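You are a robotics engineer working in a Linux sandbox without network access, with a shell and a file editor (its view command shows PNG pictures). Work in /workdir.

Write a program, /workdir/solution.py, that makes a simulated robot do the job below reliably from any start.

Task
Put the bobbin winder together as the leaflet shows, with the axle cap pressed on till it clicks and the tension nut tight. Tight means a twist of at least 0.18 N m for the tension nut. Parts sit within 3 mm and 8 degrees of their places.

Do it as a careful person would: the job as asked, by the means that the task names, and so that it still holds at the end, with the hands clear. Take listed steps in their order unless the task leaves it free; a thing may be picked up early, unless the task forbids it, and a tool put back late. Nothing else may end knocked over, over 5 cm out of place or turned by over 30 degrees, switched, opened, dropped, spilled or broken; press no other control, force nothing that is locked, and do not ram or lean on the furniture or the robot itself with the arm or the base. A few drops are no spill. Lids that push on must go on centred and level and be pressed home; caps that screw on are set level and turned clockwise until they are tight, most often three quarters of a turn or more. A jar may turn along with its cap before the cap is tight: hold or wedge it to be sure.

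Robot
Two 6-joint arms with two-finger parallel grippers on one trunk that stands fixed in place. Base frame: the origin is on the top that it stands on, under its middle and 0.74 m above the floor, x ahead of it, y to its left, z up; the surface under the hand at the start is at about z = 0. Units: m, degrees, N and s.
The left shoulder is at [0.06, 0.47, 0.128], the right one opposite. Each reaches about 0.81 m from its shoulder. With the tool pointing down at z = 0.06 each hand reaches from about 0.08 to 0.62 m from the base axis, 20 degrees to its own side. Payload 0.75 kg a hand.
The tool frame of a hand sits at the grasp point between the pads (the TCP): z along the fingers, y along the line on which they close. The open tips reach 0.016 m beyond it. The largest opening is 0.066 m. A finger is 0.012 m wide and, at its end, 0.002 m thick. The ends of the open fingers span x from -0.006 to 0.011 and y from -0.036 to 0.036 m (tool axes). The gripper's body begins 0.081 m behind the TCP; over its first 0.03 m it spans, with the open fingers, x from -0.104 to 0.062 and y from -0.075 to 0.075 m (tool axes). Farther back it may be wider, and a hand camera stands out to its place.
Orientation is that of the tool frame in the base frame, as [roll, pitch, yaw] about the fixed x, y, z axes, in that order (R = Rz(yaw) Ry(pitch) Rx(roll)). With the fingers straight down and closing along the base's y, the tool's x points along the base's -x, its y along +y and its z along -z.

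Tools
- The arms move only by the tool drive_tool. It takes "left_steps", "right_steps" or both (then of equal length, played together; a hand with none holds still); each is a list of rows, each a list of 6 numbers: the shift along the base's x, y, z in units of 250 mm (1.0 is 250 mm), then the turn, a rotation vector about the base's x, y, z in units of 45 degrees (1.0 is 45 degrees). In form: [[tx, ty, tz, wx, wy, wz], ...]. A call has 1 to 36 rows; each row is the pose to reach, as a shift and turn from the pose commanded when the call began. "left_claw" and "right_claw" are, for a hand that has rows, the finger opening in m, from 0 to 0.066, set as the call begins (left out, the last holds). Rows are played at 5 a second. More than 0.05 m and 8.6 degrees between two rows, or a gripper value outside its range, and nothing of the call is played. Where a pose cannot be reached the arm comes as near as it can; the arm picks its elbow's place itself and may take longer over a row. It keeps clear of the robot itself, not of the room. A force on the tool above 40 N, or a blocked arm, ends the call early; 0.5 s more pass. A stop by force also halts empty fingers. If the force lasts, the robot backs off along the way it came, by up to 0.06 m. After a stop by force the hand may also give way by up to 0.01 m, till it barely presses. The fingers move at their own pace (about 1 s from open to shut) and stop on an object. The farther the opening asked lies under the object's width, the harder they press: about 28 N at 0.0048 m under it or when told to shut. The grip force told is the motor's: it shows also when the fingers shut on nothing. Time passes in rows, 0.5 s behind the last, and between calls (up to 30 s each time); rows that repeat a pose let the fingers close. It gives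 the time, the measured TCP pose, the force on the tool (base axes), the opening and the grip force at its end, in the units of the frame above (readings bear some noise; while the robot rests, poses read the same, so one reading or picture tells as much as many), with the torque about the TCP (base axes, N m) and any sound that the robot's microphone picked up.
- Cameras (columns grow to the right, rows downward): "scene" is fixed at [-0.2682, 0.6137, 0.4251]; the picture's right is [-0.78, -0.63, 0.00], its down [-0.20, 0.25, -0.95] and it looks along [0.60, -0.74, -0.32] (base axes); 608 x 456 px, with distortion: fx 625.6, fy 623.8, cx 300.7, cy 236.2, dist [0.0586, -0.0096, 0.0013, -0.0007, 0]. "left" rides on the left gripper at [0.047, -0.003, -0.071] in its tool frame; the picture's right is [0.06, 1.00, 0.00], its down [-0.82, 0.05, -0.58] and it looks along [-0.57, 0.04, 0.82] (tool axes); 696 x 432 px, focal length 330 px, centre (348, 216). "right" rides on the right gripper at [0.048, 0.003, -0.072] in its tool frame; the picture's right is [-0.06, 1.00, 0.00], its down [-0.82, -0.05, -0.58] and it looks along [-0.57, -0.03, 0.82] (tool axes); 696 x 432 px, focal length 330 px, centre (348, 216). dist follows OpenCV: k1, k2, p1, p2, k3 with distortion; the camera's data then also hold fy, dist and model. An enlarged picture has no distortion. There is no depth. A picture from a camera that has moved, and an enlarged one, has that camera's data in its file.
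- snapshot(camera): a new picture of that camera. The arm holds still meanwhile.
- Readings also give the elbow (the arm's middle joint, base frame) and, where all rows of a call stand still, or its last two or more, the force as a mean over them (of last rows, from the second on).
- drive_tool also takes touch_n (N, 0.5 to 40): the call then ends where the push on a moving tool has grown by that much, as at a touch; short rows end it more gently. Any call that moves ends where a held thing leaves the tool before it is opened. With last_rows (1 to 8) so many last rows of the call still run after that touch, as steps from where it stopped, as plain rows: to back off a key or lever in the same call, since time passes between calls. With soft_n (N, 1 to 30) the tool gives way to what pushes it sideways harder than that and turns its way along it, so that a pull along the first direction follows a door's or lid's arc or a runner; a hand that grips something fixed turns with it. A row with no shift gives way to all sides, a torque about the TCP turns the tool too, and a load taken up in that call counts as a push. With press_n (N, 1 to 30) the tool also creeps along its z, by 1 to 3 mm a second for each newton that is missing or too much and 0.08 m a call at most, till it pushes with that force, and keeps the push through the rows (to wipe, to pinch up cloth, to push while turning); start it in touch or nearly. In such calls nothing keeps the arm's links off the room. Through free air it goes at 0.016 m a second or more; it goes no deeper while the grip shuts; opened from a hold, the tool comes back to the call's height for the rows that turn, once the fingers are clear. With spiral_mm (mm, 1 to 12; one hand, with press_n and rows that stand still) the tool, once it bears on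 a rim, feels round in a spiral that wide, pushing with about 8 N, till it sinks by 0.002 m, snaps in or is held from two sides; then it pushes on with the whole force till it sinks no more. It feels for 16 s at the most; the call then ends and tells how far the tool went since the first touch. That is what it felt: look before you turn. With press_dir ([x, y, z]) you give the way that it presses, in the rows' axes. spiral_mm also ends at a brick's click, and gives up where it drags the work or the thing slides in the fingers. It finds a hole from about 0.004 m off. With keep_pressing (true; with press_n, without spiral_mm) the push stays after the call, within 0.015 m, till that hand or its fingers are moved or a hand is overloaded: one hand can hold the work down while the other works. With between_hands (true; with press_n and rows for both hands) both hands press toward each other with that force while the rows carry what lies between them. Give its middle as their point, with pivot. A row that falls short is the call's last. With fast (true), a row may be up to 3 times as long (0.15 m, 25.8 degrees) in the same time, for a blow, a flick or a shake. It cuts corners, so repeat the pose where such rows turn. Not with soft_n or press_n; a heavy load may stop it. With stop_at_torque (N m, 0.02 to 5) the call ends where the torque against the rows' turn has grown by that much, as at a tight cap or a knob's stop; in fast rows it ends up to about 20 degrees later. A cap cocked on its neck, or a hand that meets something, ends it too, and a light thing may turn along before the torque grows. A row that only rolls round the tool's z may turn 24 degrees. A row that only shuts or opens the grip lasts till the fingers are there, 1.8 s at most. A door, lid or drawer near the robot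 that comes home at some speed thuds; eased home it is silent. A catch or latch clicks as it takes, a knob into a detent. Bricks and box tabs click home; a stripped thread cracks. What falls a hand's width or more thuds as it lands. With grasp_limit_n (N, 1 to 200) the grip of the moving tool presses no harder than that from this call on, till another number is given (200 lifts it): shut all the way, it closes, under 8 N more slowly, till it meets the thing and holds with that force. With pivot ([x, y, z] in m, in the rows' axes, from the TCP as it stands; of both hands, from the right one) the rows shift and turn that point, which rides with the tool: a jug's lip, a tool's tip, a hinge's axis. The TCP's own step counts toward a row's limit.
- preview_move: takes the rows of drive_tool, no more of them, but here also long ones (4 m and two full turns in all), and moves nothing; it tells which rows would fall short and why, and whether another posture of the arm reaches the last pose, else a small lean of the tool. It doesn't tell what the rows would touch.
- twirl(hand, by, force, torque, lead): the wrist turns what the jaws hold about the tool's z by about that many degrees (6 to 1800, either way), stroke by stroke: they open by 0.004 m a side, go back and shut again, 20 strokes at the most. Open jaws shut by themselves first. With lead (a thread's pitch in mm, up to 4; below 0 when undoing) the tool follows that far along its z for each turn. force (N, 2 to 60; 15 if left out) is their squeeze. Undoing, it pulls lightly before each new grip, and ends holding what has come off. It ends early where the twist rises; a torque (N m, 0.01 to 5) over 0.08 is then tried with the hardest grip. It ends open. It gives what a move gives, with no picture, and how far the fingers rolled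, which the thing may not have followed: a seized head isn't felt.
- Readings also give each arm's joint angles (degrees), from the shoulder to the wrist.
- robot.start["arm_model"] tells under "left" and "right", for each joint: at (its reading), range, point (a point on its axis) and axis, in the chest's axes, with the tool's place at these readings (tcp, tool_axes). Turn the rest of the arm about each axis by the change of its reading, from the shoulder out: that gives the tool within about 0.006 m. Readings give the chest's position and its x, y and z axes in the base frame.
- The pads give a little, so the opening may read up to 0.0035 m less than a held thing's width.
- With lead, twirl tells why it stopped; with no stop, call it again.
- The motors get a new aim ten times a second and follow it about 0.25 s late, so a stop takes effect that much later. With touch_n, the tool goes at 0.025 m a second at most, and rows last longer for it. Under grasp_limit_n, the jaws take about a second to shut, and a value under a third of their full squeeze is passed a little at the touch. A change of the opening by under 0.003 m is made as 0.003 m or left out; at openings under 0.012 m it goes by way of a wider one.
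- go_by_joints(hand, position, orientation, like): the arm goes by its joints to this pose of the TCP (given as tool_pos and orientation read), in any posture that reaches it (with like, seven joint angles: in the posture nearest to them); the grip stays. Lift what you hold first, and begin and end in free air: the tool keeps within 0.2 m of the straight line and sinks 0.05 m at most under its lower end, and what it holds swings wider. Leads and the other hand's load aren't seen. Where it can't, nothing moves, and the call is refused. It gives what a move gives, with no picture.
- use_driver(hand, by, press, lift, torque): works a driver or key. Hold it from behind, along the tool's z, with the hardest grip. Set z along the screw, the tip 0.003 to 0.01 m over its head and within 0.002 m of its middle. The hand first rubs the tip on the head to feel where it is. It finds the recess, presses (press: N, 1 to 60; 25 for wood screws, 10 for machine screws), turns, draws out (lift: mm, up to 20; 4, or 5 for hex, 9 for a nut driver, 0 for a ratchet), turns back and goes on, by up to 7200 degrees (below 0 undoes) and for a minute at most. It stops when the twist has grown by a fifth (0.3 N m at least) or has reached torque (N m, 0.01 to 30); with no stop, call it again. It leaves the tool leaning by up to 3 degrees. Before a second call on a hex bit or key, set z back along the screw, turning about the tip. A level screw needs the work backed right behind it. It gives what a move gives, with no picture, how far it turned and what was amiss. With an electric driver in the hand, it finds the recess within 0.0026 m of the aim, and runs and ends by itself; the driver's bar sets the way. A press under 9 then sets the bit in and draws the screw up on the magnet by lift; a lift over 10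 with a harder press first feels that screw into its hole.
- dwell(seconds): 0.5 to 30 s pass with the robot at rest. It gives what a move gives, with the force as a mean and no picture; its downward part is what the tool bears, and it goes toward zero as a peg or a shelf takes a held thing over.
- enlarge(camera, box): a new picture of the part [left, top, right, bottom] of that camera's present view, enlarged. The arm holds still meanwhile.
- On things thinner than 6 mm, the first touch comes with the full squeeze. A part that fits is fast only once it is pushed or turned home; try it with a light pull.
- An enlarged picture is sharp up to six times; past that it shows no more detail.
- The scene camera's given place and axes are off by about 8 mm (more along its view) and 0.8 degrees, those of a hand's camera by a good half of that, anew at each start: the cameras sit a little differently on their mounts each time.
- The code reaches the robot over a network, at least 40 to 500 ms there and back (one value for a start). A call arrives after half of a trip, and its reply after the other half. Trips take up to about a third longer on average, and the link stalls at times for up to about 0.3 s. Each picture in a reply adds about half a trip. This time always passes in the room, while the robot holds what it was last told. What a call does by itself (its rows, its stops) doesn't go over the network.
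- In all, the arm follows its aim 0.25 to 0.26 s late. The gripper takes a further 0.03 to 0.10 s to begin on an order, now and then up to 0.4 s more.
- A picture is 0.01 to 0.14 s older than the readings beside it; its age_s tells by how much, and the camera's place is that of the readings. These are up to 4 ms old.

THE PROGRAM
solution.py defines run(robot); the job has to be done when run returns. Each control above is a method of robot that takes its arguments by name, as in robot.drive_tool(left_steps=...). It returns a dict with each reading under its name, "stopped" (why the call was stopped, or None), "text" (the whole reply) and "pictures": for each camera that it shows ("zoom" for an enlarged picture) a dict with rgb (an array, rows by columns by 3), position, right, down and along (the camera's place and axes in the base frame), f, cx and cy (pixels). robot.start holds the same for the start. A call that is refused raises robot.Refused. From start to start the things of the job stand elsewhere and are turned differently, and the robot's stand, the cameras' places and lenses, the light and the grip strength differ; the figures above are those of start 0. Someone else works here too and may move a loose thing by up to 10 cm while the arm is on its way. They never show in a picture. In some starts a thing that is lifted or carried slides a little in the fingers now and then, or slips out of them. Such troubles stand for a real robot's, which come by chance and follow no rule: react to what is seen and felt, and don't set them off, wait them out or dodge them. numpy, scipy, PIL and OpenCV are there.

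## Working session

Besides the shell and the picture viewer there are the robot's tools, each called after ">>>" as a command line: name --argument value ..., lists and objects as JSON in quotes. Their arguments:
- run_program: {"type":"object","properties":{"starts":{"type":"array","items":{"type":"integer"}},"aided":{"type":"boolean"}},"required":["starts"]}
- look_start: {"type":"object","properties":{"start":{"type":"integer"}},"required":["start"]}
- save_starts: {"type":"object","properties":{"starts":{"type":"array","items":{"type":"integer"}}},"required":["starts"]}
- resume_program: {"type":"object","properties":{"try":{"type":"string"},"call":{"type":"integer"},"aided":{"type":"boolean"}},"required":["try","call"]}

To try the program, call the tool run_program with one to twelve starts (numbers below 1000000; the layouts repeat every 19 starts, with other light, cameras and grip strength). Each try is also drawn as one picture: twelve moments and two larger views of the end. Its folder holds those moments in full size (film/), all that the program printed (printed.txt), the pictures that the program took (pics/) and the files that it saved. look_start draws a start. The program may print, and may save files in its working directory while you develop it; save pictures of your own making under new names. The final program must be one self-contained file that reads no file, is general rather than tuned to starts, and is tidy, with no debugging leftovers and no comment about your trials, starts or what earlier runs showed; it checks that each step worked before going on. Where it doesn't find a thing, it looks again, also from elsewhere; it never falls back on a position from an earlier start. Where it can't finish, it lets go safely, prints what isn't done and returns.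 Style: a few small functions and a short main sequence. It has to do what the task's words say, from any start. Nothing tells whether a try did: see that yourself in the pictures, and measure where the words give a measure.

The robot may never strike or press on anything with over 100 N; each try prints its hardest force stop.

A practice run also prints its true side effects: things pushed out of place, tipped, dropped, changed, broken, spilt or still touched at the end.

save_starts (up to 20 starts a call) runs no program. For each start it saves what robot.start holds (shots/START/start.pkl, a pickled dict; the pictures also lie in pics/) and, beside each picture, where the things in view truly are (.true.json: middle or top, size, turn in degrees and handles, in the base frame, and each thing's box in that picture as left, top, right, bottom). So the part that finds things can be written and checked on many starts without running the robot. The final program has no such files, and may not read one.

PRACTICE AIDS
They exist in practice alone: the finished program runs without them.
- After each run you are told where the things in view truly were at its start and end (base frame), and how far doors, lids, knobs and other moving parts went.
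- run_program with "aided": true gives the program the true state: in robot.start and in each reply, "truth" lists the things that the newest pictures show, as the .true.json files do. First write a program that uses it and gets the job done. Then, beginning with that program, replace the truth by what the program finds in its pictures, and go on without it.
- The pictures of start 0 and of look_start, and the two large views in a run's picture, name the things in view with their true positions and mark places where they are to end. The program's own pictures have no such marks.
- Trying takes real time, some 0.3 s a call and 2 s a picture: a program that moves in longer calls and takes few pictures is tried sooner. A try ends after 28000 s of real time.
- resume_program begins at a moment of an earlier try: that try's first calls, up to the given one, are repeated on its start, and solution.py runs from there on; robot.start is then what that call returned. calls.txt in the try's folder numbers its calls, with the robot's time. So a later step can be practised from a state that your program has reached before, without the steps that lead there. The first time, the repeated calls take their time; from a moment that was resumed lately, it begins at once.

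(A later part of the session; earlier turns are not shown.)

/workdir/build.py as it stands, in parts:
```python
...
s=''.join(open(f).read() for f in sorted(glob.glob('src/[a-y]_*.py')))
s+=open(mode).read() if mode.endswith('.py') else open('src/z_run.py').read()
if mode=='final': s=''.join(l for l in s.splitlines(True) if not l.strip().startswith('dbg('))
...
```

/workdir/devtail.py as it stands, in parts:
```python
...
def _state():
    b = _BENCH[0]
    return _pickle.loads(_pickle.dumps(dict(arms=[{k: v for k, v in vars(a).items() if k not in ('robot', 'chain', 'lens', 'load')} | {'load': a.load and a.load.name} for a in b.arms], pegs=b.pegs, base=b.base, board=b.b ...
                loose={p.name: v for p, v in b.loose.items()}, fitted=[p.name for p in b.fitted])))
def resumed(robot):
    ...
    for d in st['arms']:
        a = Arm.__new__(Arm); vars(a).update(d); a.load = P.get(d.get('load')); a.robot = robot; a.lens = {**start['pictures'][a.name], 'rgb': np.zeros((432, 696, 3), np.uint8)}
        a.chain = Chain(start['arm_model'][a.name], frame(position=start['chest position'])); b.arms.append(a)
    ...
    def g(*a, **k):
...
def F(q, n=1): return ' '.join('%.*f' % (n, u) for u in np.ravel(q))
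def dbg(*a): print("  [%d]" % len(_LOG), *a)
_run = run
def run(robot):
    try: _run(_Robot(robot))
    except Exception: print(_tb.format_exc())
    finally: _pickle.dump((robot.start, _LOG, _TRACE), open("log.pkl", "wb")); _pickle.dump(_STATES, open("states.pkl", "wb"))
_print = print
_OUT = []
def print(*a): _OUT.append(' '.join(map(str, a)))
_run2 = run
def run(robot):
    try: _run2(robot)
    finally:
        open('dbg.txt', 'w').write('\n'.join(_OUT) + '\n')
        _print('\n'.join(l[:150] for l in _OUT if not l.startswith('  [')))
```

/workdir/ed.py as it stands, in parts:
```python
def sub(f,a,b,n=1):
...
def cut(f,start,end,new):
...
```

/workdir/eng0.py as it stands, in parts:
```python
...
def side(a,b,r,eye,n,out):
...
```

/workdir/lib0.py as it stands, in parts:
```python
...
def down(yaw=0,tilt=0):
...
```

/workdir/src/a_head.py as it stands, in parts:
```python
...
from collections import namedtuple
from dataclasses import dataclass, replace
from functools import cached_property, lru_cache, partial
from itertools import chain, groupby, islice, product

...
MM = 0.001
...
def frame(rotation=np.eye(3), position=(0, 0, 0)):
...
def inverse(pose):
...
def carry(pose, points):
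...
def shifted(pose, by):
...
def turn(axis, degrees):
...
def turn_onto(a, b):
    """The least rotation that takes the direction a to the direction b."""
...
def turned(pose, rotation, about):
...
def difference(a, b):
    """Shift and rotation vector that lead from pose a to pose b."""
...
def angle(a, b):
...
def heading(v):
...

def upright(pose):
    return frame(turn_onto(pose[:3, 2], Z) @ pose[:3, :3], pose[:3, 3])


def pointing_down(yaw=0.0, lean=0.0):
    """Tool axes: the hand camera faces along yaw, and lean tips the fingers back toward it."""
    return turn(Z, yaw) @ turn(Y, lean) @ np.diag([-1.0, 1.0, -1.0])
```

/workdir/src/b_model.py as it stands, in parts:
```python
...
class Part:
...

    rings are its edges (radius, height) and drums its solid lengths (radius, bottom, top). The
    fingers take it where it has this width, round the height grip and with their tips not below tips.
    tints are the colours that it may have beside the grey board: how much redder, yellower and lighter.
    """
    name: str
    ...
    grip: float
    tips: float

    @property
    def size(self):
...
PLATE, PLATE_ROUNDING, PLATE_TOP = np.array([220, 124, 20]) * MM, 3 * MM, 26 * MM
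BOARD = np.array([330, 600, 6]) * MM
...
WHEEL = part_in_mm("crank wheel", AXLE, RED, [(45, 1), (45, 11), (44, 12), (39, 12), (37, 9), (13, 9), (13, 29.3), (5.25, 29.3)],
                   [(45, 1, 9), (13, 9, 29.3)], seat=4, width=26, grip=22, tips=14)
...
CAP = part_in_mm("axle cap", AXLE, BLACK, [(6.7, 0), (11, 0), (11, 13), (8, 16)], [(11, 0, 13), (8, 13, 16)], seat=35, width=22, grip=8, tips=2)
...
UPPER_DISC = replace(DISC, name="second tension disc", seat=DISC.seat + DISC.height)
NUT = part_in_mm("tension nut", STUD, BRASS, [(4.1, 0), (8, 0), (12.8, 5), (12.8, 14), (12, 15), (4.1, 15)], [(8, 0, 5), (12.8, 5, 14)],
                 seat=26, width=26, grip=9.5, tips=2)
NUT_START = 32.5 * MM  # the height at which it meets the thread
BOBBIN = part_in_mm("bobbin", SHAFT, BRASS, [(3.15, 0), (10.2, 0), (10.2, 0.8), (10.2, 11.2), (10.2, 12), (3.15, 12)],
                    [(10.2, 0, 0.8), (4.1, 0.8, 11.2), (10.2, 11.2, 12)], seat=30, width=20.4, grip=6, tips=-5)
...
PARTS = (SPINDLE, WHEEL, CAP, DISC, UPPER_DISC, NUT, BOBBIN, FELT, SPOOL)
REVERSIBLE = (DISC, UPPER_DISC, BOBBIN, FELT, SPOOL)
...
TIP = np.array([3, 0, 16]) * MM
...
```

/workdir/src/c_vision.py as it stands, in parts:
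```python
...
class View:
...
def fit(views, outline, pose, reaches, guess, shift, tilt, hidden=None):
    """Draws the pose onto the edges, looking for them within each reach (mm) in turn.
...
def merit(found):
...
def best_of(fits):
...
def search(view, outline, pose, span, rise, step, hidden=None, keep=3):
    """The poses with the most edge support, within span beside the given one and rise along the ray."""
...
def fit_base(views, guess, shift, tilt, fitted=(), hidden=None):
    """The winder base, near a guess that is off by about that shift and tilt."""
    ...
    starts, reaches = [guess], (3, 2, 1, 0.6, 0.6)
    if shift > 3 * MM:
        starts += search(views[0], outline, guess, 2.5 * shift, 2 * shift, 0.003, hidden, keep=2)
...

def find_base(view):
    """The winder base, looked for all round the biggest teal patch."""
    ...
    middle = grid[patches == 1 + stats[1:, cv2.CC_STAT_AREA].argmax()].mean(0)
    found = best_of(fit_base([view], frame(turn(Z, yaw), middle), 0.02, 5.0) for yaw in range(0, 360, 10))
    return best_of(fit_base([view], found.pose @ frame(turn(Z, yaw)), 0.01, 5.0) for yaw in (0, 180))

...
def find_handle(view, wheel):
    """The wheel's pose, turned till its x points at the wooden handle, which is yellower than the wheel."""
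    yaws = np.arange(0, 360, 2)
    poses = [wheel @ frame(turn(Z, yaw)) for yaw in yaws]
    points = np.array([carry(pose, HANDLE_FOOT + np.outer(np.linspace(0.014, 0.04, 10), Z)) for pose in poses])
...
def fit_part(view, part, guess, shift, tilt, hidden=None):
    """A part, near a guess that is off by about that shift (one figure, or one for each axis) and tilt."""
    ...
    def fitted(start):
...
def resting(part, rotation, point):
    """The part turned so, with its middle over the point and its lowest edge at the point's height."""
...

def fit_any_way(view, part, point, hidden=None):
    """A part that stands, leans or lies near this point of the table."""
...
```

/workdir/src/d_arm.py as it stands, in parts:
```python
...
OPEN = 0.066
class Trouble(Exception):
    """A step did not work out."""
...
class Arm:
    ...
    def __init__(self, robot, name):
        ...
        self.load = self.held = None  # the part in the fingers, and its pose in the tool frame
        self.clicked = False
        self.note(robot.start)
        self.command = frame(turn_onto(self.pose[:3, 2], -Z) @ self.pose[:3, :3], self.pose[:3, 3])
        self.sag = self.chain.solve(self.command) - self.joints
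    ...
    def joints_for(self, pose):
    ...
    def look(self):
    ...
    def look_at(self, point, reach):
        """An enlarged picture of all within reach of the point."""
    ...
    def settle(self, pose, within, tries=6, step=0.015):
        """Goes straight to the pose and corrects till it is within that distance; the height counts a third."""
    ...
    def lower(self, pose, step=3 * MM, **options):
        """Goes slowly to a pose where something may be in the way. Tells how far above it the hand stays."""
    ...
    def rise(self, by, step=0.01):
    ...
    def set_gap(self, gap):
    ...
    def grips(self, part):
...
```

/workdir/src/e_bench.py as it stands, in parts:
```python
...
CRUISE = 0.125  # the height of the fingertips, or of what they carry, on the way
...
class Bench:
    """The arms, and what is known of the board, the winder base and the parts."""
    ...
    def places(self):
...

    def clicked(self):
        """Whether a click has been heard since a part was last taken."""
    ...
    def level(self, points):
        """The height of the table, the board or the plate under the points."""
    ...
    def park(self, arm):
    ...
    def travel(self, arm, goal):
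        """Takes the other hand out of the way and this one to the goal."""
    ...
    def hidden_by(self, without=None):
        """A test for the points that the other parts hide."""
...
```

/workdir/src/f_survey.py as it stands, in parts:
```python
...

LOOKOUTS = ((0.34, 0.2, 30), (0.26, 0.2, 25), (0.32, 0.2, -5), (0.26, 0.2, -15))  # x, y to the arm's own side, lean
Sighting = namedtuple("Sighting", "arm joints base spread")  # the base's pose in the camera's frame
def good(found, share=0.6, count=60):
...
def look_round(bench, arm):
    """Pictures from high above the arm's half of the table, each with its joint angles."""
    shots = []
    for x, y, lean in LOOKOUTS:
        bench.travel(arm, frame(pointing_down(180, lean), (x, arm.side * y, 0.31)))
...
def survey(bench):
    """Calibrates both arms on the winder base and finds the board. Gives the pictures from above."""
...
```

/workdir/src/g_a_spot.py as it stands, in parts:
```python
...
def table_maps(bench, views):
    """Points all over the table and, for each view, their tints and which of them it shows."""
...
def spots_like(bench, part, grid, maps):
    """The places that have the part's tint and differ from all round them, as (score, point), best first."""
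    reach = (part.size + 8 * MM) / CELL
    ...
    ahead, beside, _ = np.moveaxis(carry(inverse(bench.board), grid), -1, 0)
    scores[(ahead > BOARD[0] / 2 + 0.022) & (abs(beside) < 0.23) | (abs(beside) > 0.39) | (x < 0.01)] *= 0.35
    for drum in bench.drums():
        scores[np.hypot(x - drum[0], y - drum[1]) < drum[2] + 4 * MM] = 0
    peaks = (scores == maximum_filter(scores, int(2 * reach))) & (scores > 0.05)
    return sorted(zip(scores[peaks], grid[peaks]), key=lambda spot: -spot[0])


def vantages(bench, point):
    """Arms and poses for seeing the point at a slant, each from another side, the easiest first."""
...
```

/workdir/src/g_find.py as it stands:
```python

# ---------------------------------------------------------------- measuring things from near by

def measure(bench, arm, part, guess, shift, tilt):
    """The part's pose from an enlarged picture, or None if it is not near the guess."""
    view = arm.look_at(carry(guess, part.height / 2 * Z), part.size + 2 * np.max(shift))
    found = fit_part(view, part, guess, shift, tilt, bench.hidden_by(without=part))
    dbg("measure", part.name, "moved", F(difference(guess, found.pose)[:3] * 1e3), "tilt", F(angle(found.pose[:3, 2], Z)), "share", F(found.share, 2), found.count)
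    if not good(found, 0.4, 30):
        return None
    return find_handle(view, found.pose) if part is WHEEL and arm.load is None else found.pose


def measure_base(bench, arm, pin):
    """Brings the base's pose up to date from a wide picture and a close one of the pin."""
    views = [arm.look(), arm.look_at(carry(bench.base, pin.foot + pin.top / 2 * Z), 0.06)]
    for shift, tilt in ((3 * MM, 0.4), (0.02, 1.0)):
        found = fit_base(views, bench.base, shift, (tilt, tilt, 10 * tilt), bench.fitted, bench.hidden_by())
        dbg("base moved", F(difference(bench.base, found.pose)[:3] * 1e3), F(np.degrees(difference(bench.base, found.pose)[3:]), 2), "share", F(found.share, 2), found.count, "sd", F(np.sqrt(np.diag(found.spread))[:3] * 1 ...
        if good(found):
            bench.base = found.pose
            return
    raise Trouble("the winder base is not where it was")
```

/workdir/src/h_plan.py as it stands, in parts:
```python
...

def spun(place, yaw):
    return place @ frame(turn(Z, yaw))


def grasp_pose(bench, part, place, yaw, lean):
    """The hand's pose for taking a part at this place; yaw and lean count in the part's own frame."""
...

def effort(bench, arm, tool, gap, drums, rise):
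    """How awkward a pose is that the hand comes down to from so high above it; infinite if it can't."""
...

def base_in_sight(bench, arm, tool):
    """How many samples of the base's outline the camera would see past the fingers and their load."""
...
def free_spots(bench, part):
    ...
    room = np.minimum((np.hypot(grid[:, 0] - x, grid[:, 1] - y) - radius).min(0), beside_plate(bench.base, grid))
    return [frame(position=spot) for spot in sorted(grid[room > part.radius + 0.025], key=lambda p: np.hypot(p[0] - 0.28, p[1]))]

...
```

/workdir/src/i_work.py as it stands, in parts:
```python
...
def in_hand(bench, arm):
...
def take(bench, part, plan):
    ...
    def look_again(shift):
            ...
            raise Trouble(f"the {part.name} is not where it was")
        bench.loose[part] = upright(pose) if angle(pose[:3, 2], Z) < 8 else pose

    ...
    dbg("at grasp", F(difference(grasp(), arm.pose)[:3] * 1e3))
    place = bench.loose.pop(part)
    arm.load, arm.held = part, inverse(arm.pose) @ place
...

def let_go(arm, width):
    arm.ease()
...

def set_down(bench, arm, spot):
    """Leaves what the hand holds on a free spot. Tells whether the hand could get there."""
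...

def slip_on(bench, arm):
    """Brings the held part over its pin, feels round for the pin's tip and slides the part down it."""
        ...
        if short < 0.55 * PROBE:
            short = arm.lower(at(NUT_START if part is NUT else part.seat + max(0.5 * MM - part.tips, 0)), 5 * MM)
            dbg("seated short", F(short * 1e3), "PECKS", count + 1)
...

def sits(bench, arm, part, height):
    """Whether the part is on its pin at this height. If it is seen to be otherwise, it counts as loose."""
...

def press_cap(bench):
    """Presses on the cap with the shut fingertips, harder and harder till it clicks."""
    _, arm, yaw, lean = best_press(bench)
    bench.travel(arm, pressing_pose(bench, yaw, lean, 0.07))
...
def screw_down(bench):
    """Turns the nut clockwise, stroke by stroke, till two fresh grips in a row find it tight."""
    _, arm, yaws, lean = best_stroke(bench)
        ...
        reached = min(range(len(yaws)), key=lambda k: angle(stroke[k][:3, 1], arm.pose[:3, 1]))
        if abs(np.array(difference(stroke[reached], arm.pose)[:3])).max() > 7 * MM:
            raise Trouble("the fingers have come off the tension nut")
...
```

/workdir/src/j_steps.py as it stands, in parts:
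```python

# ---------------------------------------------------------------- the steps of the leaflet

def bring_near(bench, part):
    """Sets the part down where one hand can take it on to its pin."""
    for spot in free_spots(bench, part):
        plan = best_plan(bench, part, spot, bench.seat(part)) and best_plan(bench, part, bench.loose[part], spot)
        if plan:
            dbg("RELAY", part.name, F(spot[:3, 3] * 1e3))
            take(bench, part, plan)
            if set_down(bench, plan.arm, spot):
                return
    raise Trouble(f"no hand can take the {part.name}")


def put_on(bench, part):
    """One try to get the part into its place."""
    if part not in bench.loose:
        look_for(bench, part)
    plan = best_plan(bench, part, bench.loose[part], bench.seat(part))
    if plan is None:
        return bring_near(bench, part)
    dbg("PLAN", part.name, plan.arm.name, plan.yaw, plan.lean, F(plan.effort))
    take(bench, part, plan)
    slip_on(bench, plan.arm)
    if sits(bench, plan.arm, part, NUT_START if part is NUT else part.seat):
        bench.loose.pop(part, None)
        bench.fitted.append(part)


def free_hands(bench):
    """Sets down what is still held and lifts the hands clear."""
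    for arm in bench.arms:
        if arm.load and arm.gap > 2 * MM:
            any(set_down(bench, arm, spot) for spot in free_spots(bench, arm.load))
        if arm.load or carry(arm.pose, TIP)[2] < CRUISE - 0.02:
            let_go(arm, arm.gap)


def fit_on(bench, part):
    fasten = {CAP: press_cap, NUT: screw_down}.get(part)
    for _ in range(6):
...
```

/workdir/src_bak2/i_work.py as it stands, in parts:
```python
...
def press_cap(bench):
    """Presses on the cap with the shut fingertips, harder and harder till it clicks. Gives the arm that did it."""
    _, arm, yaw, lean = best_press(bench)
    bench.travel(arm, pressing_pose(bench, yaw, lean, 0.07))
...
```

View /workdir/v/a.png

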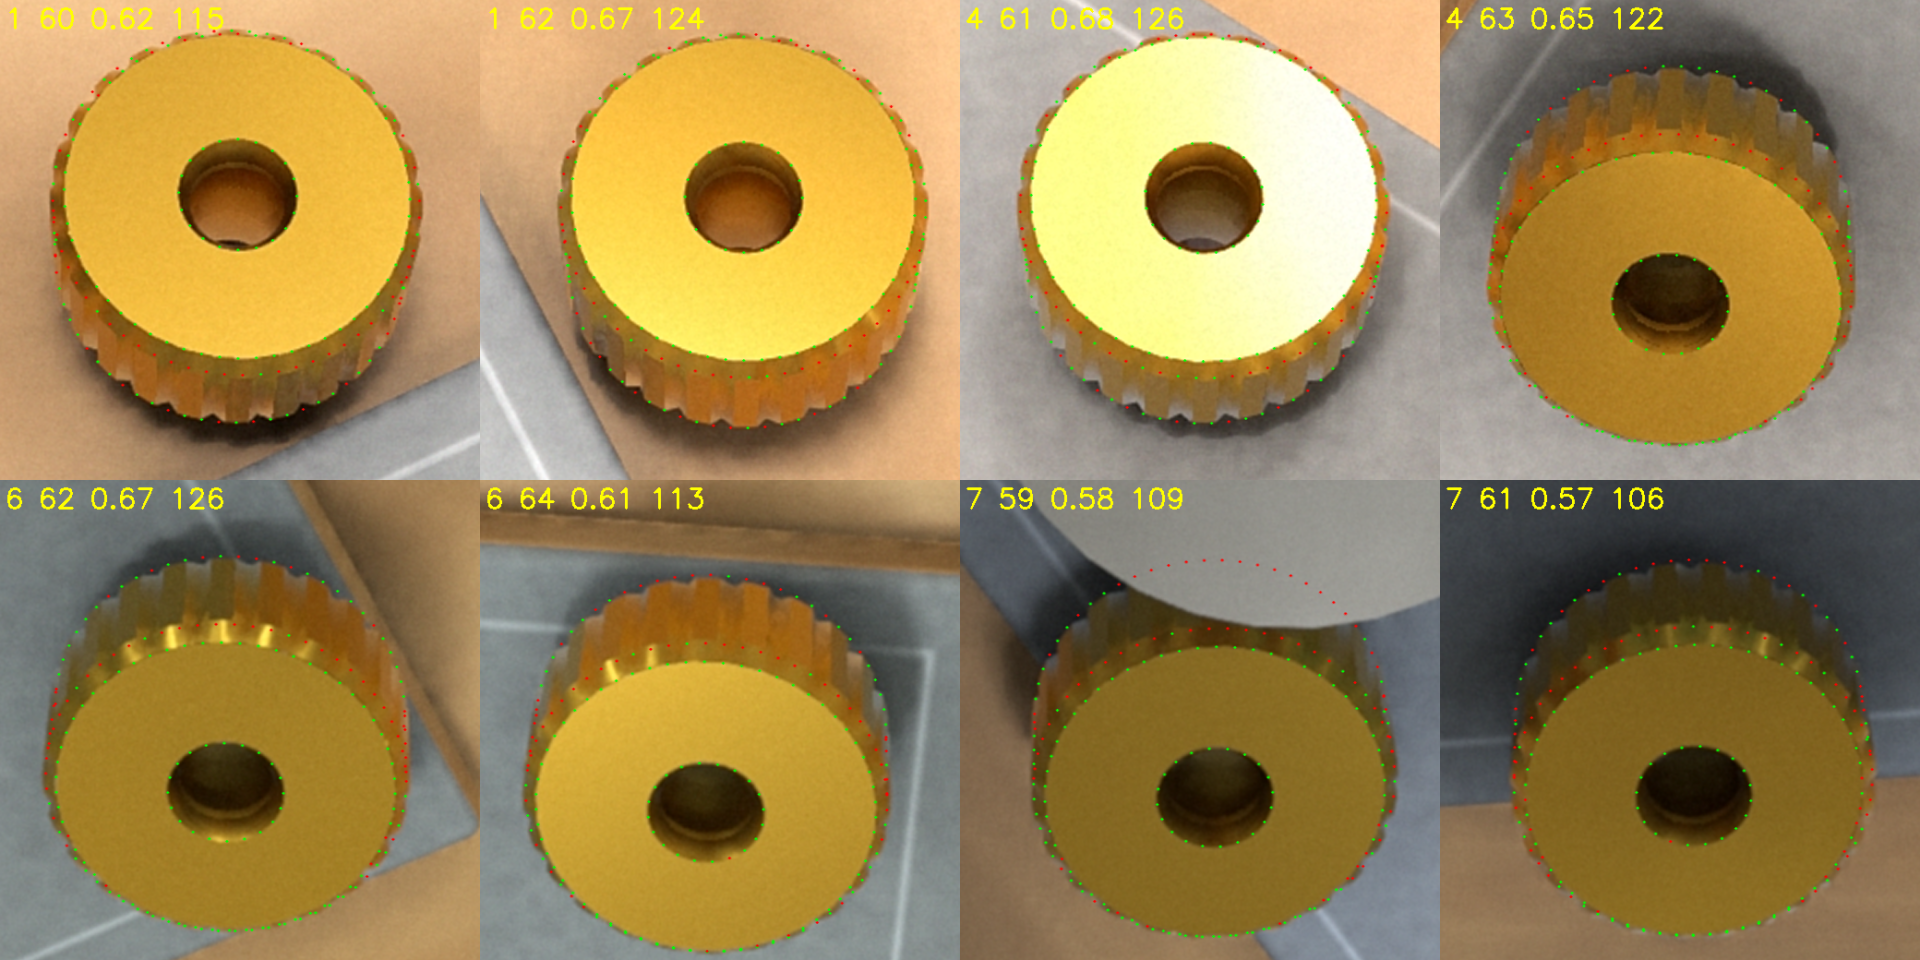

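```bash
cd /workdir && cat > /tmp/e7.py <<'EOF'
import sys,os; sys.path.insert(0,'/workdir')
from ed import *
sub('b_model.py', '(12.8, 5), (12.8, 14), (12, 15)', '(12.8, 5), (12, 15)')
# vision
cut('c_vision.py', 'def fit_any_way', None, '''def ways_to_lie(view, part, point, hidden):
    """Fits of a part near this point of the table: the best one upright and the best few turned any way."""
    outline, span, fits = partial(part_outline, part), 6 * MM + part.size / 2, []
    around, reaches = max(16, part.size / MM * 0.9), np.geomspace(span / MM / 3, 1.5, 5)
    for tilt in np.arange(0, 46 if part is WHEEL else 113 if part in REVERSIBLE else 181, 22.5):
        for yaw in np.linspace(0, 360, int(around * np.sin(np.radians(tilt)) + 1), endpoint=False):
            guess = resting(part, turn(Z, yaw) @ turn(Y, tilt), point + 3 * MM * Z)
            fits += [fit([view], outline, start, reaches, start, 8 * MM, 15.0, hidden)
                     for start in search(view, outline, guess, span, 0, span / 10, hidden, keep=3 if tilt == 0 else 1)]
        if tilt == 0:
            standing, fits = best_of(fit_part(view, part, found.pose, 4 * MM, 4.0, hidden) for found in fits), []
            if standing.share > 0.72:
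                break
    return [standing] + [fit_part(view, part, found.pose, 3 * MM, 8.0, hidden) for found in sorted(fits, key=merit)[-5:]]
''')
sub('c_vision.py', 'def find_base(view):', 'def find_base(view, fitted=(), hidden=None):')
sub('c_vision.py', 'frame(turn(Z, yaw), middle), 0.02, 5.0)', 'frame(turn(Z, yaw), middle), 0.02, 5.0, fitted, hidden)')
sub('c_vision.py', 'frame(turn(Z, yaw)), 0.01, 5.0)', 'frame(turn(Z, yaw)), 0.01, 5.0, fitted, hidden)')
sub('a_head.py', '''def upright(pose):
    return frame(turn_onto(pose[:3, 2], Z) @ pose[:3, :3], pose[:3, 3])
''', '''def upright(pose):
    return frame(turn_onto(pose[:3, 2], Z) @ pose[:3, :3], pose[:3, 3])


def spun(pose, yaw):
    return pose @ frame(turn(Z, yaw))
''')
sub('h_plan.py', '''def spun(place, yaw):
    return place @ frame(turn(Z, yaw))


''', '')
sub('c_vision.py', 'found.pose @ frame(turn(Z, yaw)), 0.01', 'spun(found.pose, yaw), 0.01')
sub('c_vision.py', '[wheel @ frame(turn(Z, yaw)) for', '[spun(wheel, yaw) for')
# survey
sub('f_survey.py', 'LOOKOUTS = ((0.34, 0.2, 30), (0.26, 0.2, 25), (0.32, 0.2, -5), (0.26, 0.2, -15))  # x, y to the arm\'s own side, lean',
 'LOOKOUTS = ((0.34, 30), (0.26, 25), (0.32, -5), (0.26, -15))  # x and lean of a hand that looks down from high up\nLOOKOUT_SIDES = (0.2, 0.11, 0.29)  # its y, at one look after another')
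sub('f_survey.py', '''    shots = []
    for x, y, lean in LOOKOUTS:''', '''    shots, y = [], next(arm.lookout_sides)
    for x, lean in LOOKOUTS:''')
s=open('src/f_survey.py').read()
i=s.index('LOOKOUT_SIDES'); j=s.index('\n',i); open('src/f_survey.py','w').write(s[:i]+s[j+1:])
sub('d_arm.py', '        self.clicked = False\n', '        self.clicked = False\n        self.lookout_sides = cycle((0.2, 0.11, 0.29))  # how far to its side it goes to look round, by turns\n')
sub('a_head.py', 'chain, groupby', 'chain, cycle, groupby')
spot=open('src/g_a_spot.py').read(); os.remove('src/g_a_spot.py')
i=spot.index('def vantages'); vant=spot[i:]; spot=spot[:i]
spot=spot.replace('''    scores[(ahead > BOARD[0] / 2 + 0.022) & (abs(beside) < 0.23) | (abs(beside) > 0.39) | (x < 0.01)] *= 0.35
    for drum in bench.drums():
''','''    scores[(ahead > BOARD[0] / 2 + 0.022) & (abs(beside) < 0.23) | (abs(beside) > 0.39) | (x < 0.01)] *= 0.35
    scores[(ahead > BOARD[0] / 2 + 0.04) & (abs(beside) < 0.21)] = 0
    for drum in set(bench.drums()) - set(bench.pegs):
''').replace('as (score, point), best first', 'the likeliest first').replace('return sorted(zip(scores[peaks], grid[peaks]), key=lambda spot: -spot[0])','dbg("spots", part.name, *(f"{F(p[:2] * 1e3, 0)} ({s:.2f})" for s, p in sorted(zip(scores[peaks], grid[peaks]), key=lambda spot: -spot[0])[:4]))\n    return grid[peaks][np.argsort(-scores[peaks])]')
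open('src/g_find.py','w').write('''

# ---------------------------------------------------------------- measuring things from near by

''' + vant + '''

def measure(bench, arm, part, guess, shift, tilt):
    """The part's pose from an enlarged picture, or None if it is not near the guess."""
    view = arm.look_at(carry(guess, part.height / 2 * Z), part.size + 2 * np.max(shift))
    found = fit_part(view, part, guess, shift, tilt, bench.hidden_by(without=part))
    dbg("measure", part.name, "moved", F(difference(guess, found.pose)[:3] * 1e3), "tilt", F(angle(found.pose[:3, 2], Z)), "share", F(found.share, 2), found.count)
    if not good(found, 0.4, 30):
        return None
    return find_handle(view, found.pose) if part is WHEEL and arm.load is None else found.pose


def look_over(bench, arms):
    """Finds the base anew, wherever it is, in pictures from above. Gives these pictures."""
    views, hidden = [view for arm in arms for view, _ in look_round(bench, arm)], bench.hidden_by()
    found = best_of(fit_base([view], bench.base, 0.012, 3.0, bench.fitted, hidden) for view in views)
    if not good(found, 0.7, 120):
        found = best_of(find_base(view, bench.fitted) for view in views)
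    dbg("look over", F(difference(bench.base, found.pose)[:3] * 1e3), F(np.degrees(difference(bench.base, found.pose)[3:]), 2), F(found.share, 2), found.count)
    if not good(found, 0.55, 100):
        raise Trouble("the winder base was not found")
    guess = frame(upright(found.pose)[:3, :3], (*found.pose[:2, 3], PLATE_TOP))
    bench.base = fit_base(views, guess, (3 * MM, 3 * MM, MM), (0.1, 0.1, 2.0), bench.fitted, hidden).pose
    return views


def measure_base(bench, arm, pin):
    """Brings the base's pose up to date from a wide picture and a close one of the pin."""
    views = [arm.look(), arm.look_at(carry(bench.base, pin.foot + pin.top / 2 * Z), 0.06)]
    for shift, doubt in ((3 * MM, 3 * MM), (0.012, 1.5 * MM)):
        found = fit_base(views, bench.base, shift, (0.4, 0.4, 4.0), bench.fitted, bench.hidden_by())
        dbg("base moved", F(difference(bench.base, found.pose)[:3] * 1e3), F(np.degrees(difference(bench.base, found.pose)[3:]), 2), "share", F(found.share, 2), found.count, "sd", F(np.sqrt(np.diag(found.spread))[:3] * 1e3, 2))
        if good(found) and np.diag(found.spread)[:3].max() < doubt ** 2 and abs(found.pose[2, 3] - PLATE_TOP) < 6 * MM:
            bench.base = found.pose
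            return
    look_over(bench, [other for other in bench.arms if other.load is None])
    raise Trouble("the winder base was not seen where it had been")


def height_on_pin(bench, part, expected=0.0, arm=None):
    """How far above its seat the part is on its pin, or None. One that is seen askew there counts as loose.

    An arm that has just left the part looks first.
    """
    seat = bench.seat(part)
    for arm, vantage in chain([(arm, None)] if arm else [], islice(vantages(bench, seat[:3, 3]), 2)):
        arm.set_gap(OPEN)
        if vantage is not None:
            bench.travel(arm, vantage)
            measure_base(bench, arm, part.pin)
        pose = measure(bench, arm, part, shifted(bench.seat(part), expected * Z), 2.5 * MM, 4.0)
        if pose is not None:
            x, y, height = carry(inverse(bench.seat(part)), pose[:3, 3])
            if np.hypot(x, y) < 2.5 * MM and angle(pose[:3, 2], Z) < 6 and -2.3 * MM < height < part.play + 2.3 * MM:
                bench.loose.pop(part, None)
                return height
            if height > 0:
                bench.loose[part] = pose
    return None
''' + spot + '''def standing_or_lying(part, pose):
    """A measured pose, put exactly on end if it is nearly so."""
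    axis = pose[:3, 2]
    if min(angle(axis, Z), angle(axis, -Z)) > 8:
        return pose
    return turned(pose, turn_onto(axis, np.sign(axis[2]) * Z), carry(pose, part.grip * Z))


def agree(part, a, b):
    middles = [carry(found.pose, part.height / 2 * Z) for found in (a, b)]
    return np.linalg.norm(np.subtract(*middles)) < 7 * MM and angle(a.pose[:3, 2], b.pose[:3, 2]) < 10


def identify(bench, suspects, point):
    """Looks closely at a point for one of these parts. A doubtful fit has to hold in a picture from another side."""
    guesses, views, hidden = [], [], bench.hidden_by()
    for arm, vantage in islice(vantages(bench, point), 3):
        arm.set_gap(OPEN)
        bench.travel(arm, vantage)
        view = arm.look_at(point, max(part.size for part in suspects) * 1.3 + 0.01)
        new = [(view, part, found) for part in suspects for found in ways_to_lie(view, part, point - 0.01 * Z, hidden)]
        new = [guess for guess in new if guess[2].share > 0.38 and bench.has_room(guess[1], guess[2].pose)]
        sure = [(merit(found), view, part, found) for _, part, found in new if found.share > 0.72 and angle(found.pose[:3, 2], Z) < 8]
        for (own, part, found), other in [] if sure else chain(product(guesses, [view]), product(new, views)):
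            again = fit_part(other, part, found.pose, 2 * MM, 3.0, hidden)
            if agree(part, found, again) and found.share + again.share > 1.0 and min(found.count, again.count) > 50:
                sure.append((merit(found) + merit(again), own, part, found))
        dbg("identify", F(point[:2] * 1e3, 0), "new", *(f"{p.name[-3:]}/{angle(f.pose[:3, 2], Z):.0f}/{f.share:.2f}" for _, p, f in sorted(new, key=lambda g: -merit(g[2]))[:4]), "sure", *(f"{p.name[-3:]}/{angle(f.pose[:3, 2], Z):.0f}/{m:.0f}" for m, _, p, f in sorted(sure, key=lambda g: -g[0])[:4]))
        if sure:
            _, view, part, found = max(sure, key=lambda entry: entry[0])
            return note_place(bench, part, find_handle(view, found.pose) if part is WHEEL else found.pose)
        guesses, views = guesses + new, views + [view]
        if len(views) > 1 and not guesses:
            return


def note_place(bench, part, pose):
    """Notes where a part lies, with its y level if it is round, and the peg that it stands on."""
    pose = standing_or_lying(part, pose)
    if part is not WHEEL and abs(pose[2, 2]) < 0.999:
        across = np.cross(Z, pose[:3, 2]) @ pose[:3, :3]
        pose = spun(pose, heading(across) - 90)
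    bench.loose[part] = pose
    dbg("FOUND", part.name, F(carry(pose, part.height / 2 * Z) * 1e3), "tilt", F(angle(pose[:3, 2], Z)))
    if pose[2, 2] > 0.999 and pose[2, 3] > bench.level(pose[:3, 3]) + 4 * MM:
        bench.pegs.append((*pose[:2, 3], 0.007, 0, pose[2, 3] + 0.012))


def find_parts(bench, views):
    """Looks closely at the spots in these pictures that are like a part whose place is not known."""
    def missing():
        return [part for part in PARTS if part not in bench.loose and part not in bench.fitted]

    grid, maps = table_maps(bench, views)
    for part in sorted(missing(), key=lambda part: -part.size):
        for point in spots_like(bench, part, grid, maps)[:5] if part in missing() else ():
            alike = [other for other in missing() if other.tints is part.tints and other.rings is not part.rings]
            identify(bench, [part] + alike, point)
            if part in bench.loose:
                break
''')
sub('c_vision.py', '    if shift > 3 * MM:', '    if np.max(shift) > 3 * MM:')
sub('b_model.py', '    tips: float\n', '    tips: float\n    play: float = 0.0\n')
sub('b_model.py', "has this width, round the height grip and with their tips not below tips.\n", "has this width, round the height grip and with their tips not below tips.\n    play is how far above its seat it stays till it is screwed down.\n")
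sub('b_model.py', 'seat=26, width=26, grip=9.5, tips=2)\nNUT_START = 32.5 * MM  # the height at which it meets the thread\n', 'seat=26, width=26, grip=9.5, tips=2, play=6.5)\n')
sub('e_bench.py', '    def clicked(self):', '''    def has_room(self, part, pose):
        """Whether the part can be at this pose: not sunk in, not afloat and not where another one is."""
        middle, axis = carry(pose, part.height / 2 * Z), pose[:3, :3]
        above = pose[2, 3] - resting(part, axis, (*middle[:2], self.level(middle)))[2, 3]
        others = [carry(place, other.height / 2 * Z) for other, place in self.places() if other is not part]
        return -7 * MM < above < 0.045 and all(np.linalg.norm(middle - other) > 7 * MM for other in others)

    def clicked(self):''')
sub('e_bench.py', '''        middle, axis = carry(pose, part.height / 2 * Z), pose[:3, :3]
        above = pose[2, 3] - resting(part, axis, (*middle[:2], self.level(middle)))[2, 3]''', '''        middle = carry(pose, part.height / 2 * Z)
        above = pose[2, 3] - resting(part, pose[:3, :3], middle)[2, 3] + middle[2] - self.level(middle)''')
# planning
cut('h_plan.py', 'def grasp_pose', 'def effort', '''def off_the_table(bench, tool, width):
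    """The pose, raised if the fingertips would touch what is under them."""
    corners = carry(tool, [TIP + (x * 4.8 * MM, y * width / 2, 0) for x in (1, -1) for y in (1, -1)])
    return shifted(tool, max((bench.level(corners) + 0.7 * MM - corners[:, 2]).max(), 0) * Z)


def grasp_pose(bench, part, place, yaw, lean):
    """The hand's pose for taking a part at this place; yaw and lean count in the part's own frame."""
    axes = pointing_down(yaw, lean)
    bite = np.clip((part.grip - part.tips - 4.8 * MM * abs(axes[2, 0])) / max(-axes[2, 2], 0.2), 0, 11 * MM)
    return off_the_table(bench, place @ frame(axes, part.grip * Z - axes @ (TIP - bite * Z)), part.width)


''')
sub('h_plan.py', 'def base_in_sight', '''def best_pick(bench, part, place):
    """The easiest way to take a part as nearly from its top as may be, or None if there is none."""
    best = min((Plan(taking_effort(bench, arm, part, place, yaw, lean) + abs(lean) / 8, arm, yaw, lean)
                for arm, yaw, lean in product(bench.arms, YAWS, range(-176, 177, 8))), key=lambda plan: plan.effort)
    return best if np.isfinite(best.effort) else None


def best_rest(bench, arm):
    """The hand's pose that leaves its load on a free spot, as nearly upright as may be, or None if there is none."""
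    part, drums = arm.load, bench.drums(without=arm.load)
    options = [(angle(place[:3, 2], Z) / 4 + rank / 4, place) for rank, spot in enumerate(free_spots(bench, part)[:8])
               for place in (resting(part, pointing_down(yaw, lean) @ arm.held[:3, :3], spot) for yaw, lean in product(YAWS, LEANS))]
    least, best = np.inf, None
    for cost, place in sorted(options, key=lambda option: option[0]):
        if cost < least:
            tool = off_the_table(bench, place @ inverse(arm.held), part.width)
            cost += effort(bench, arm, tool, part.width + AJAR, drums, 0.03) + 0.1 * abs(arm.joints_for(tool)[5])
            cost += (part is WHEEL) * angle(place[:3, 0], bench.base[:3, 0]) / 60
            least, best = min((least, best), (cost, tool), key=lambda option: option[0])
    return best


def base_in_sight''')
sub('h_plan.py', 'return [frame(position=spot) for spot in sorted(grid[room > part.radius + 0.025], key=lambda p: np.hypot(p[0] - 0.28, p[1]))]',
 'return sorted(grid[room > part.size + 0.025], key=lambda spot: np.hypot(spot[0] - 0.28, spot[1]))')
# work
sub('i_work.py', "bench.loose[part] = upright(pose) if angle(pose[:3, 2], Z) < 8 else pose", "bench.loose[part] = standing_or_lying(part, pose)")
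cut('i_work.py', '    place = bench.loose.pop(part)', 'def let_go', '''    held = inverse(arm.pose) @ bench.loose.pop(part)
    arm.set_gap(0)
    if not arm.grips(part):
        raise Trouble(f"the fingers missed the {part.name}")
    arm.load, arm.held = part, shifted(held, -carry(held, part.grip * Z)[1] * Y)
    for each in bench.arms:
        each.clicked = False
    arm.rise(0.03, 0.006)
    in_hand(bench, arm)


''')
cut('i_work.py', 'def set_down', 'def slip_on', '''def set_down(bench, arm):
    """Leaves what the hand holds on a free spot."""
    part, tool = arm.load, best_rest(bench, arm)
    if tool is None:
        raise Trouble(f"there is no room for the {part.name}")
    place = tool @ arm.held
    dbg("SET DOWN", part.name, F(place[:3, 3] * 1e3), "tilt", F(angle(place[:3, 2], Z)), "lean", F(angle(tool[:3, 2], -Z)))
    bench.travel(arm, shifted(tool, 0.03 * Z))
    arm.settle(shifted(tool, 8 * MM * Z), 2 * MM)
    arm.lower(shifted(tool, -MM * Z))
    let_go(arm, part.width)
    identify(bench, [part], np.r_[carry(place, part.height / 2 * Z)[:2], BOARD[2] + 0.01])


''')
sub('i_work.py', 'at(NUT_START if part is NUT else part.seat + max(0.5 * MM - part.tips, 0))', 'at(part.seat + part.play + max(0.5 * MM - part.tips, 0))')
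cut('i_work.py', 'def sits(', 'def press_cap', '')
sub('i_work.py', '''till it clicks."""
    _, arm''', '''till it clicks. Gives the arm that did it."""
    _, arm''')
sub('i_work.py', 'till two fresh grips in a row find it tight."""', 'till two fresh grips find it tight. Gives the arm that did it."""')
sub('i_work.py', "if abs(np.array(difference(stroke[reached], arm.pose)[:3])).max() > 7 * MM:", "if abs(difference(stroke[reached], arm.pose)[:3]).max() > 8 * MM:")
open('src/j_steps.py','w').write('''

# ---------------------------------------------------------------- the steps of the leaflet

TRIES = 10  # for each part


def free_hands(bench):
    """Lifts empty hands clear and sets down what is still held."""
    for arm in bench.arms:
        if arm.load:
            arm.set_gap(0)
        if arm.load and arm.gap > 2 * MM:
            set_down(bench, arm)
        elif arm.load or carry(arm.pose, TIP)[2] < CRUISE - 0.03:
            let_go(arm, arm.gap)


def look_for(bench, part):
    """Looks for a part that has gone astray: on its pin, where it may have fallen, and all over the table."""
    views = look_over(bench, bench.arms)
    if height_on_pin(bench, part, part.play) is not None:
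        bench.fitted.append(part)
    find_parts(bench, views)


def put_on(bench, part):
    """Takes the part to its pin or, if no hand can do that in one go, to a better place on the board."""
    plan = best_plan(bench, part, bench.loose[part], bench.seat(part))
    dbg("PLAN", part.name, plan and (plan.arm.name, plan.yaw, plan.lean, F(plan.effort)))
    if plan is None:
        plan = best_pick(bench, part, bench.loose[part])
        dbg("PICK", part.name, plan and (plan.arm.name, plan.yaw, plan.lean, F(plan.effort)))
        if plan is None:
            del bench.loose[part]
            raise Trouble(f"no hand can take the {part.name}")
        take(bench, part, plan)
        return set_down(bench, plan.arm)
    take(bench, part, plan)
    slip_on(bench, plan.arm)
    if height_on_pin(bench, part, part.play, plan.arm) is None:
        raise Trouble(f"the {part.name} does not sit right")
    bench.fitted.append(part)


def fasten(bench, part):
    """Presses the cap home unless it has clicked already, and screws the nut down."""
    if part is NUT or part is CAP and not bench.clicked():
        height = height_on_pin(bench, part, 0.0, screw_down(bench) if part is NUT else press_cap(bench))
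        if height is None:
            bench.fitted.remove(part)
        if height is None or height > 2.3 * MM:
            raise Trouble(f"the {part.name} is not right down")


def fit_on(bench, part):
    """Does one step of the leaflet. After a mishap it goes on from what it then finds."""
    for _ in range(TRIES):
        try:
            free_hands(bench)
            if part not in bench.loose and part not in bench.fitted:
                look_for(bench, part)
            if part in bench.loose:
                put_on(bench, part)
            if part in bench.fitted:
                return fasten(bench, part)
        except Trouble as trouble:
            print(f"{trouble}; trying again")
            dbg("TROUBLE", trouble)
    raise Trouble(f"the {part.name} could not be fitted")


def withdraw(bench):
    """Leaves nothing in the hands and takes them clear of the work."""
    with suppress(Trouble):
        free_hands(bench)
    for arm in bench.arms:
        with suppress(Trouble):
            bench.park(arm)
''')
sub('a_head.py', 'from dataclasses', 'from contextlib import suppress\nfrom dataclasses')
open('src/z_run.py','w').write('''

def run(robot):
    bench, left = None, list(PARTS)
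    try:
        bench = Bench(robot)
        find_parts(bench, survey(bench))
        while left:
            fit_on(bench, left[0])
            left.pop(0)
    except Trouble as trouble:
        print(f"Stopped: {trouble}. Not done: {', '.join(part.name for part in left)}.")
    if bench:
        withdraw(bench)
    if not left:
        print("The bobbin winder is put together.")
''')
sub('./devtail.py', "if k not in ('robot', 'chain', 'lens', 'load')", "if k not in ('robot', 'chain', 'lens', 'load', 'lookout_sides')")
sub('./devtail.py', "a.robot = robot;", "a.robot = robot; a.clicked = False; a.lookout_sides = cycle((0.2, 0.11, 0.29));")
EOF
python3 /tmp/e7.py && python3 build.py dev && python3 -m pyflakes solution.py 2>/dev/null | head
```

```text
1683 lines
```

```bash
cd /workdir && ls && wc -l src/*.py && cat build.py && cat devtail.py
```

```text
X.pkl
X12.pkl
X2.pkl
an10.py
an10b.py
an11.py
an12.py
an12b.py
an20.py
an21.py
an22.py
an23.py
an30.py
an31.py
build.py
calls.py
cover.py
cover2.py
cover3.py
det0.py
det1.py
det2.py
det3.py
dev.py
devtail.py
ed.py
eng0.py
extra.py
grid.py
id0.py
id1.py
id2.py
kin0.py
lay.py
lib0.py
main_aided.py
main_drop.py
main_servo.py
main_survey.py
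main_t.py
main_t2.py
main_t3.py
mbase.py
mbase2.py
mfing.py
mfing2.py
mont.py
mpart.py
pics
plot.py
rep.py
runs
shots
showfits.py
slides.py
solution.py
src
src_bak1
src_bak2
start0
sv.py
t1.py
t2.py
t3.py
t4.py
t5.py
t6.py
t7.py
t8.py
truthp.py
v
   99 src/a_head.py
   88 src/b_model.py
  374 src/c_vision.py
  225 src/d_arm.py
  119 src/e_bench.py
   88 src/f_survey.py
  182 src/g_find.py
  166 src/h_plan.py
  177 src/i_work.py
   79 src/j_steps.py
   16 src/z_run.py
 1613 total
import sys,glob
# build.py final | dev | main_x.py
mode=sys.argv[1]
s=''.join(open(f).read() for f in sorted(glob.glob('src/[a-y]_*.py')))
s+=open(mode).read() if mode.endswith('.py') else open('src/z_run.py').read()
if mode=='final': s=''.join(l for l in s.splitlines(True) if not l.strip().startswith('dbg('))
else: s+=open('devtail.py').read()
if len(sys.argv)>2:
    import pickle,base64
    d=glob.glob(f'runs/{sys.argv[2]}*')[0]; start=pickle.load(open((glob.glob(f'runs/{sys.argv[4]}*')[0] if len(sys.argv)>4 else d)+'/log.pkl','rb'))[0]
    start={k:start[k] for k in('arm_model','chest position','pictures')}
    for p in start['pictures'].values(): p.pop('rgb')
    s+='_RESUME = %r\n'%base64.b64encode(pickle.dumps((pickle.load(open(d+'/states.pkl','rb'))[int(sys.argv[3])],start)))
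open('solution.py','w').write(s); compile(s,'solution.py','exec'); print(len(s.splitlines()),'lines')


# ================================================================ development wrapper (not part of the final program)
import pickle as _pickle, traceback as _tb, time as _time
_LOG, _TRACE, _BENCH, _STATES = [], [], [], {}
_bench_init = Bench.__init__
def _binit(self, robot):
    _bench_init(self, robot); _BENCH.append(self)
Bench.__init__ = _binit
def _state():
    b = _BENCH[0]
    return _pickle.loads(_pickle.dumps(dict(arms=[{k: v for k, v in vars(a).items() if k not in ('robot', 'chain', 'lens', 'load', 'lookout_sides')} | {'load': a.load and a.load.name} for a in b.arms], pegs=b.pegs, base=b.base, board=b.board,
                loose={p.name: v for p, v in b.loose.items()}, fitted=[p.name for p in b.fitted])))
def resumed(robot):
    import base64
    st, start = _pickle.loads(base64.b64decode(_RESUME)); b = Bench.__new__(Bench); b.arms = []; P = {p.name: p for p in PARTS}
    for d in st['arms']:
        a = Arm.__new__(Arm); vars(a).update(d); a.load = P.get(d.get('load')); a.robot = robot; a.clicked = False; a.lookout_sides = cycle((0.2, 0.11, 0.29)); a.lens = {**start['pictures'][a.name], 'rgb': np.zeros((432, 696, 3), np.uint8)}
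        a.chain = Chain(start['arm_model'][a.name], frame(position=start['chest position'])); b.arms.append(a)
    b.base, b.board, b.loose, b.fitted = st['base'], st['board'], {P[n]: v for n, v in st['loose'].items()}, [P[n] for n in st['fitted']]
    b.pegs = st.get('pegs', []); _BENCH.append(b)
    return b
_view_init = View.__init__
def _init(self, picture, *a, **k):
    _view_init(self, picture, *a, **k); self.call = picture.get("call", 0); self.cam_name = picture.get("cam_name")
View.__init__ = _init
def _plain(x):
    if isinstance(x, View): return dict(view=x.call, cam=x.cam_name, camera=x.camera, tool=x.tool, gap=x.gap, f=x.f, middle=x.middle)
    if isinstance(x, Part): return "part:" + x.name
    if isinstance(x, Arm): return "arm:" + x.name
    if isinstance(x, dict): return {_plain(k) if isinstance(k, Part) else k: _plain(v) for k, v in x.items()}
    if isinstance(x, (list, tuple)): return [_plain(v) for v in x]
    if isinstance(x, (np.ndarray, float, int, str, bool, type(None), np.generic)): return x
    return str(type(x))
def _traced(name):
    f = globals().get(name)
    if f is None: return
    def g(*a, **k):
        t = _time.process_time(); r = f(*a, **k)
        _TRACE.append((name, len(_LOG), _plain(a), _plain(k), _plain(r), _time.process_time() - t)); return r
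    globals()[name] = g
for _n in ("fit_part", "fit_base", "fit_held", "find_base", "spot_parts"): _traced(_n)
class _Robot:
    def __init__(s, r):
        s._r = r; s.start = r.start; s.Refused = r.Refused
        for c, p in r.start.get("pictures", {}).items(): p["cam_name"] = c
    def __getattr__(s, n):
        def call(**k):
            if _BENCH: _STATES[len(_LOG)] = _state()
            r = getattr(s._r, n)(**k)
            for c, p in r.get("pictures", {}).items(): p["call"] = len(_LOG) + 1; p["cam_name"] = c
            _LOG.append((n, k, {**r, "pictures": {c: {a: b for a, b in p.items() if a != "rgb"} for c, p in r.get("pictures", {}).items()}}))
            return r
        return call
def F(q, n=1): return ' '.join('%.*f' % (n, u) for u in np.ravel(q))
def dbg(*a): print("  [%d]" % len(_LOG), *a)
_run = run
def run(robot):
    try: _run(_Robot(robot))
    except Exception: print(_tb.format_exc())
    finally: _pickle.dump((robot.start, _LOG, _TRACE), open("log.pkl", "wb")); _pickle.dump(_STATES, open("states.pkl", "wb"))
_print = print
_OUT = []
def print(*a): _OUT.append(' '.join(map(str, a)))
_run2 = run
def run(robot):
    try: _run2(robot)
    finally:
        open('dbg.txt', 'w').write('\n'.join(_OUT) + '\n')
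        _print('\n'.join(l[:150] for l in _OUT if not l.startswith('  [')))
```

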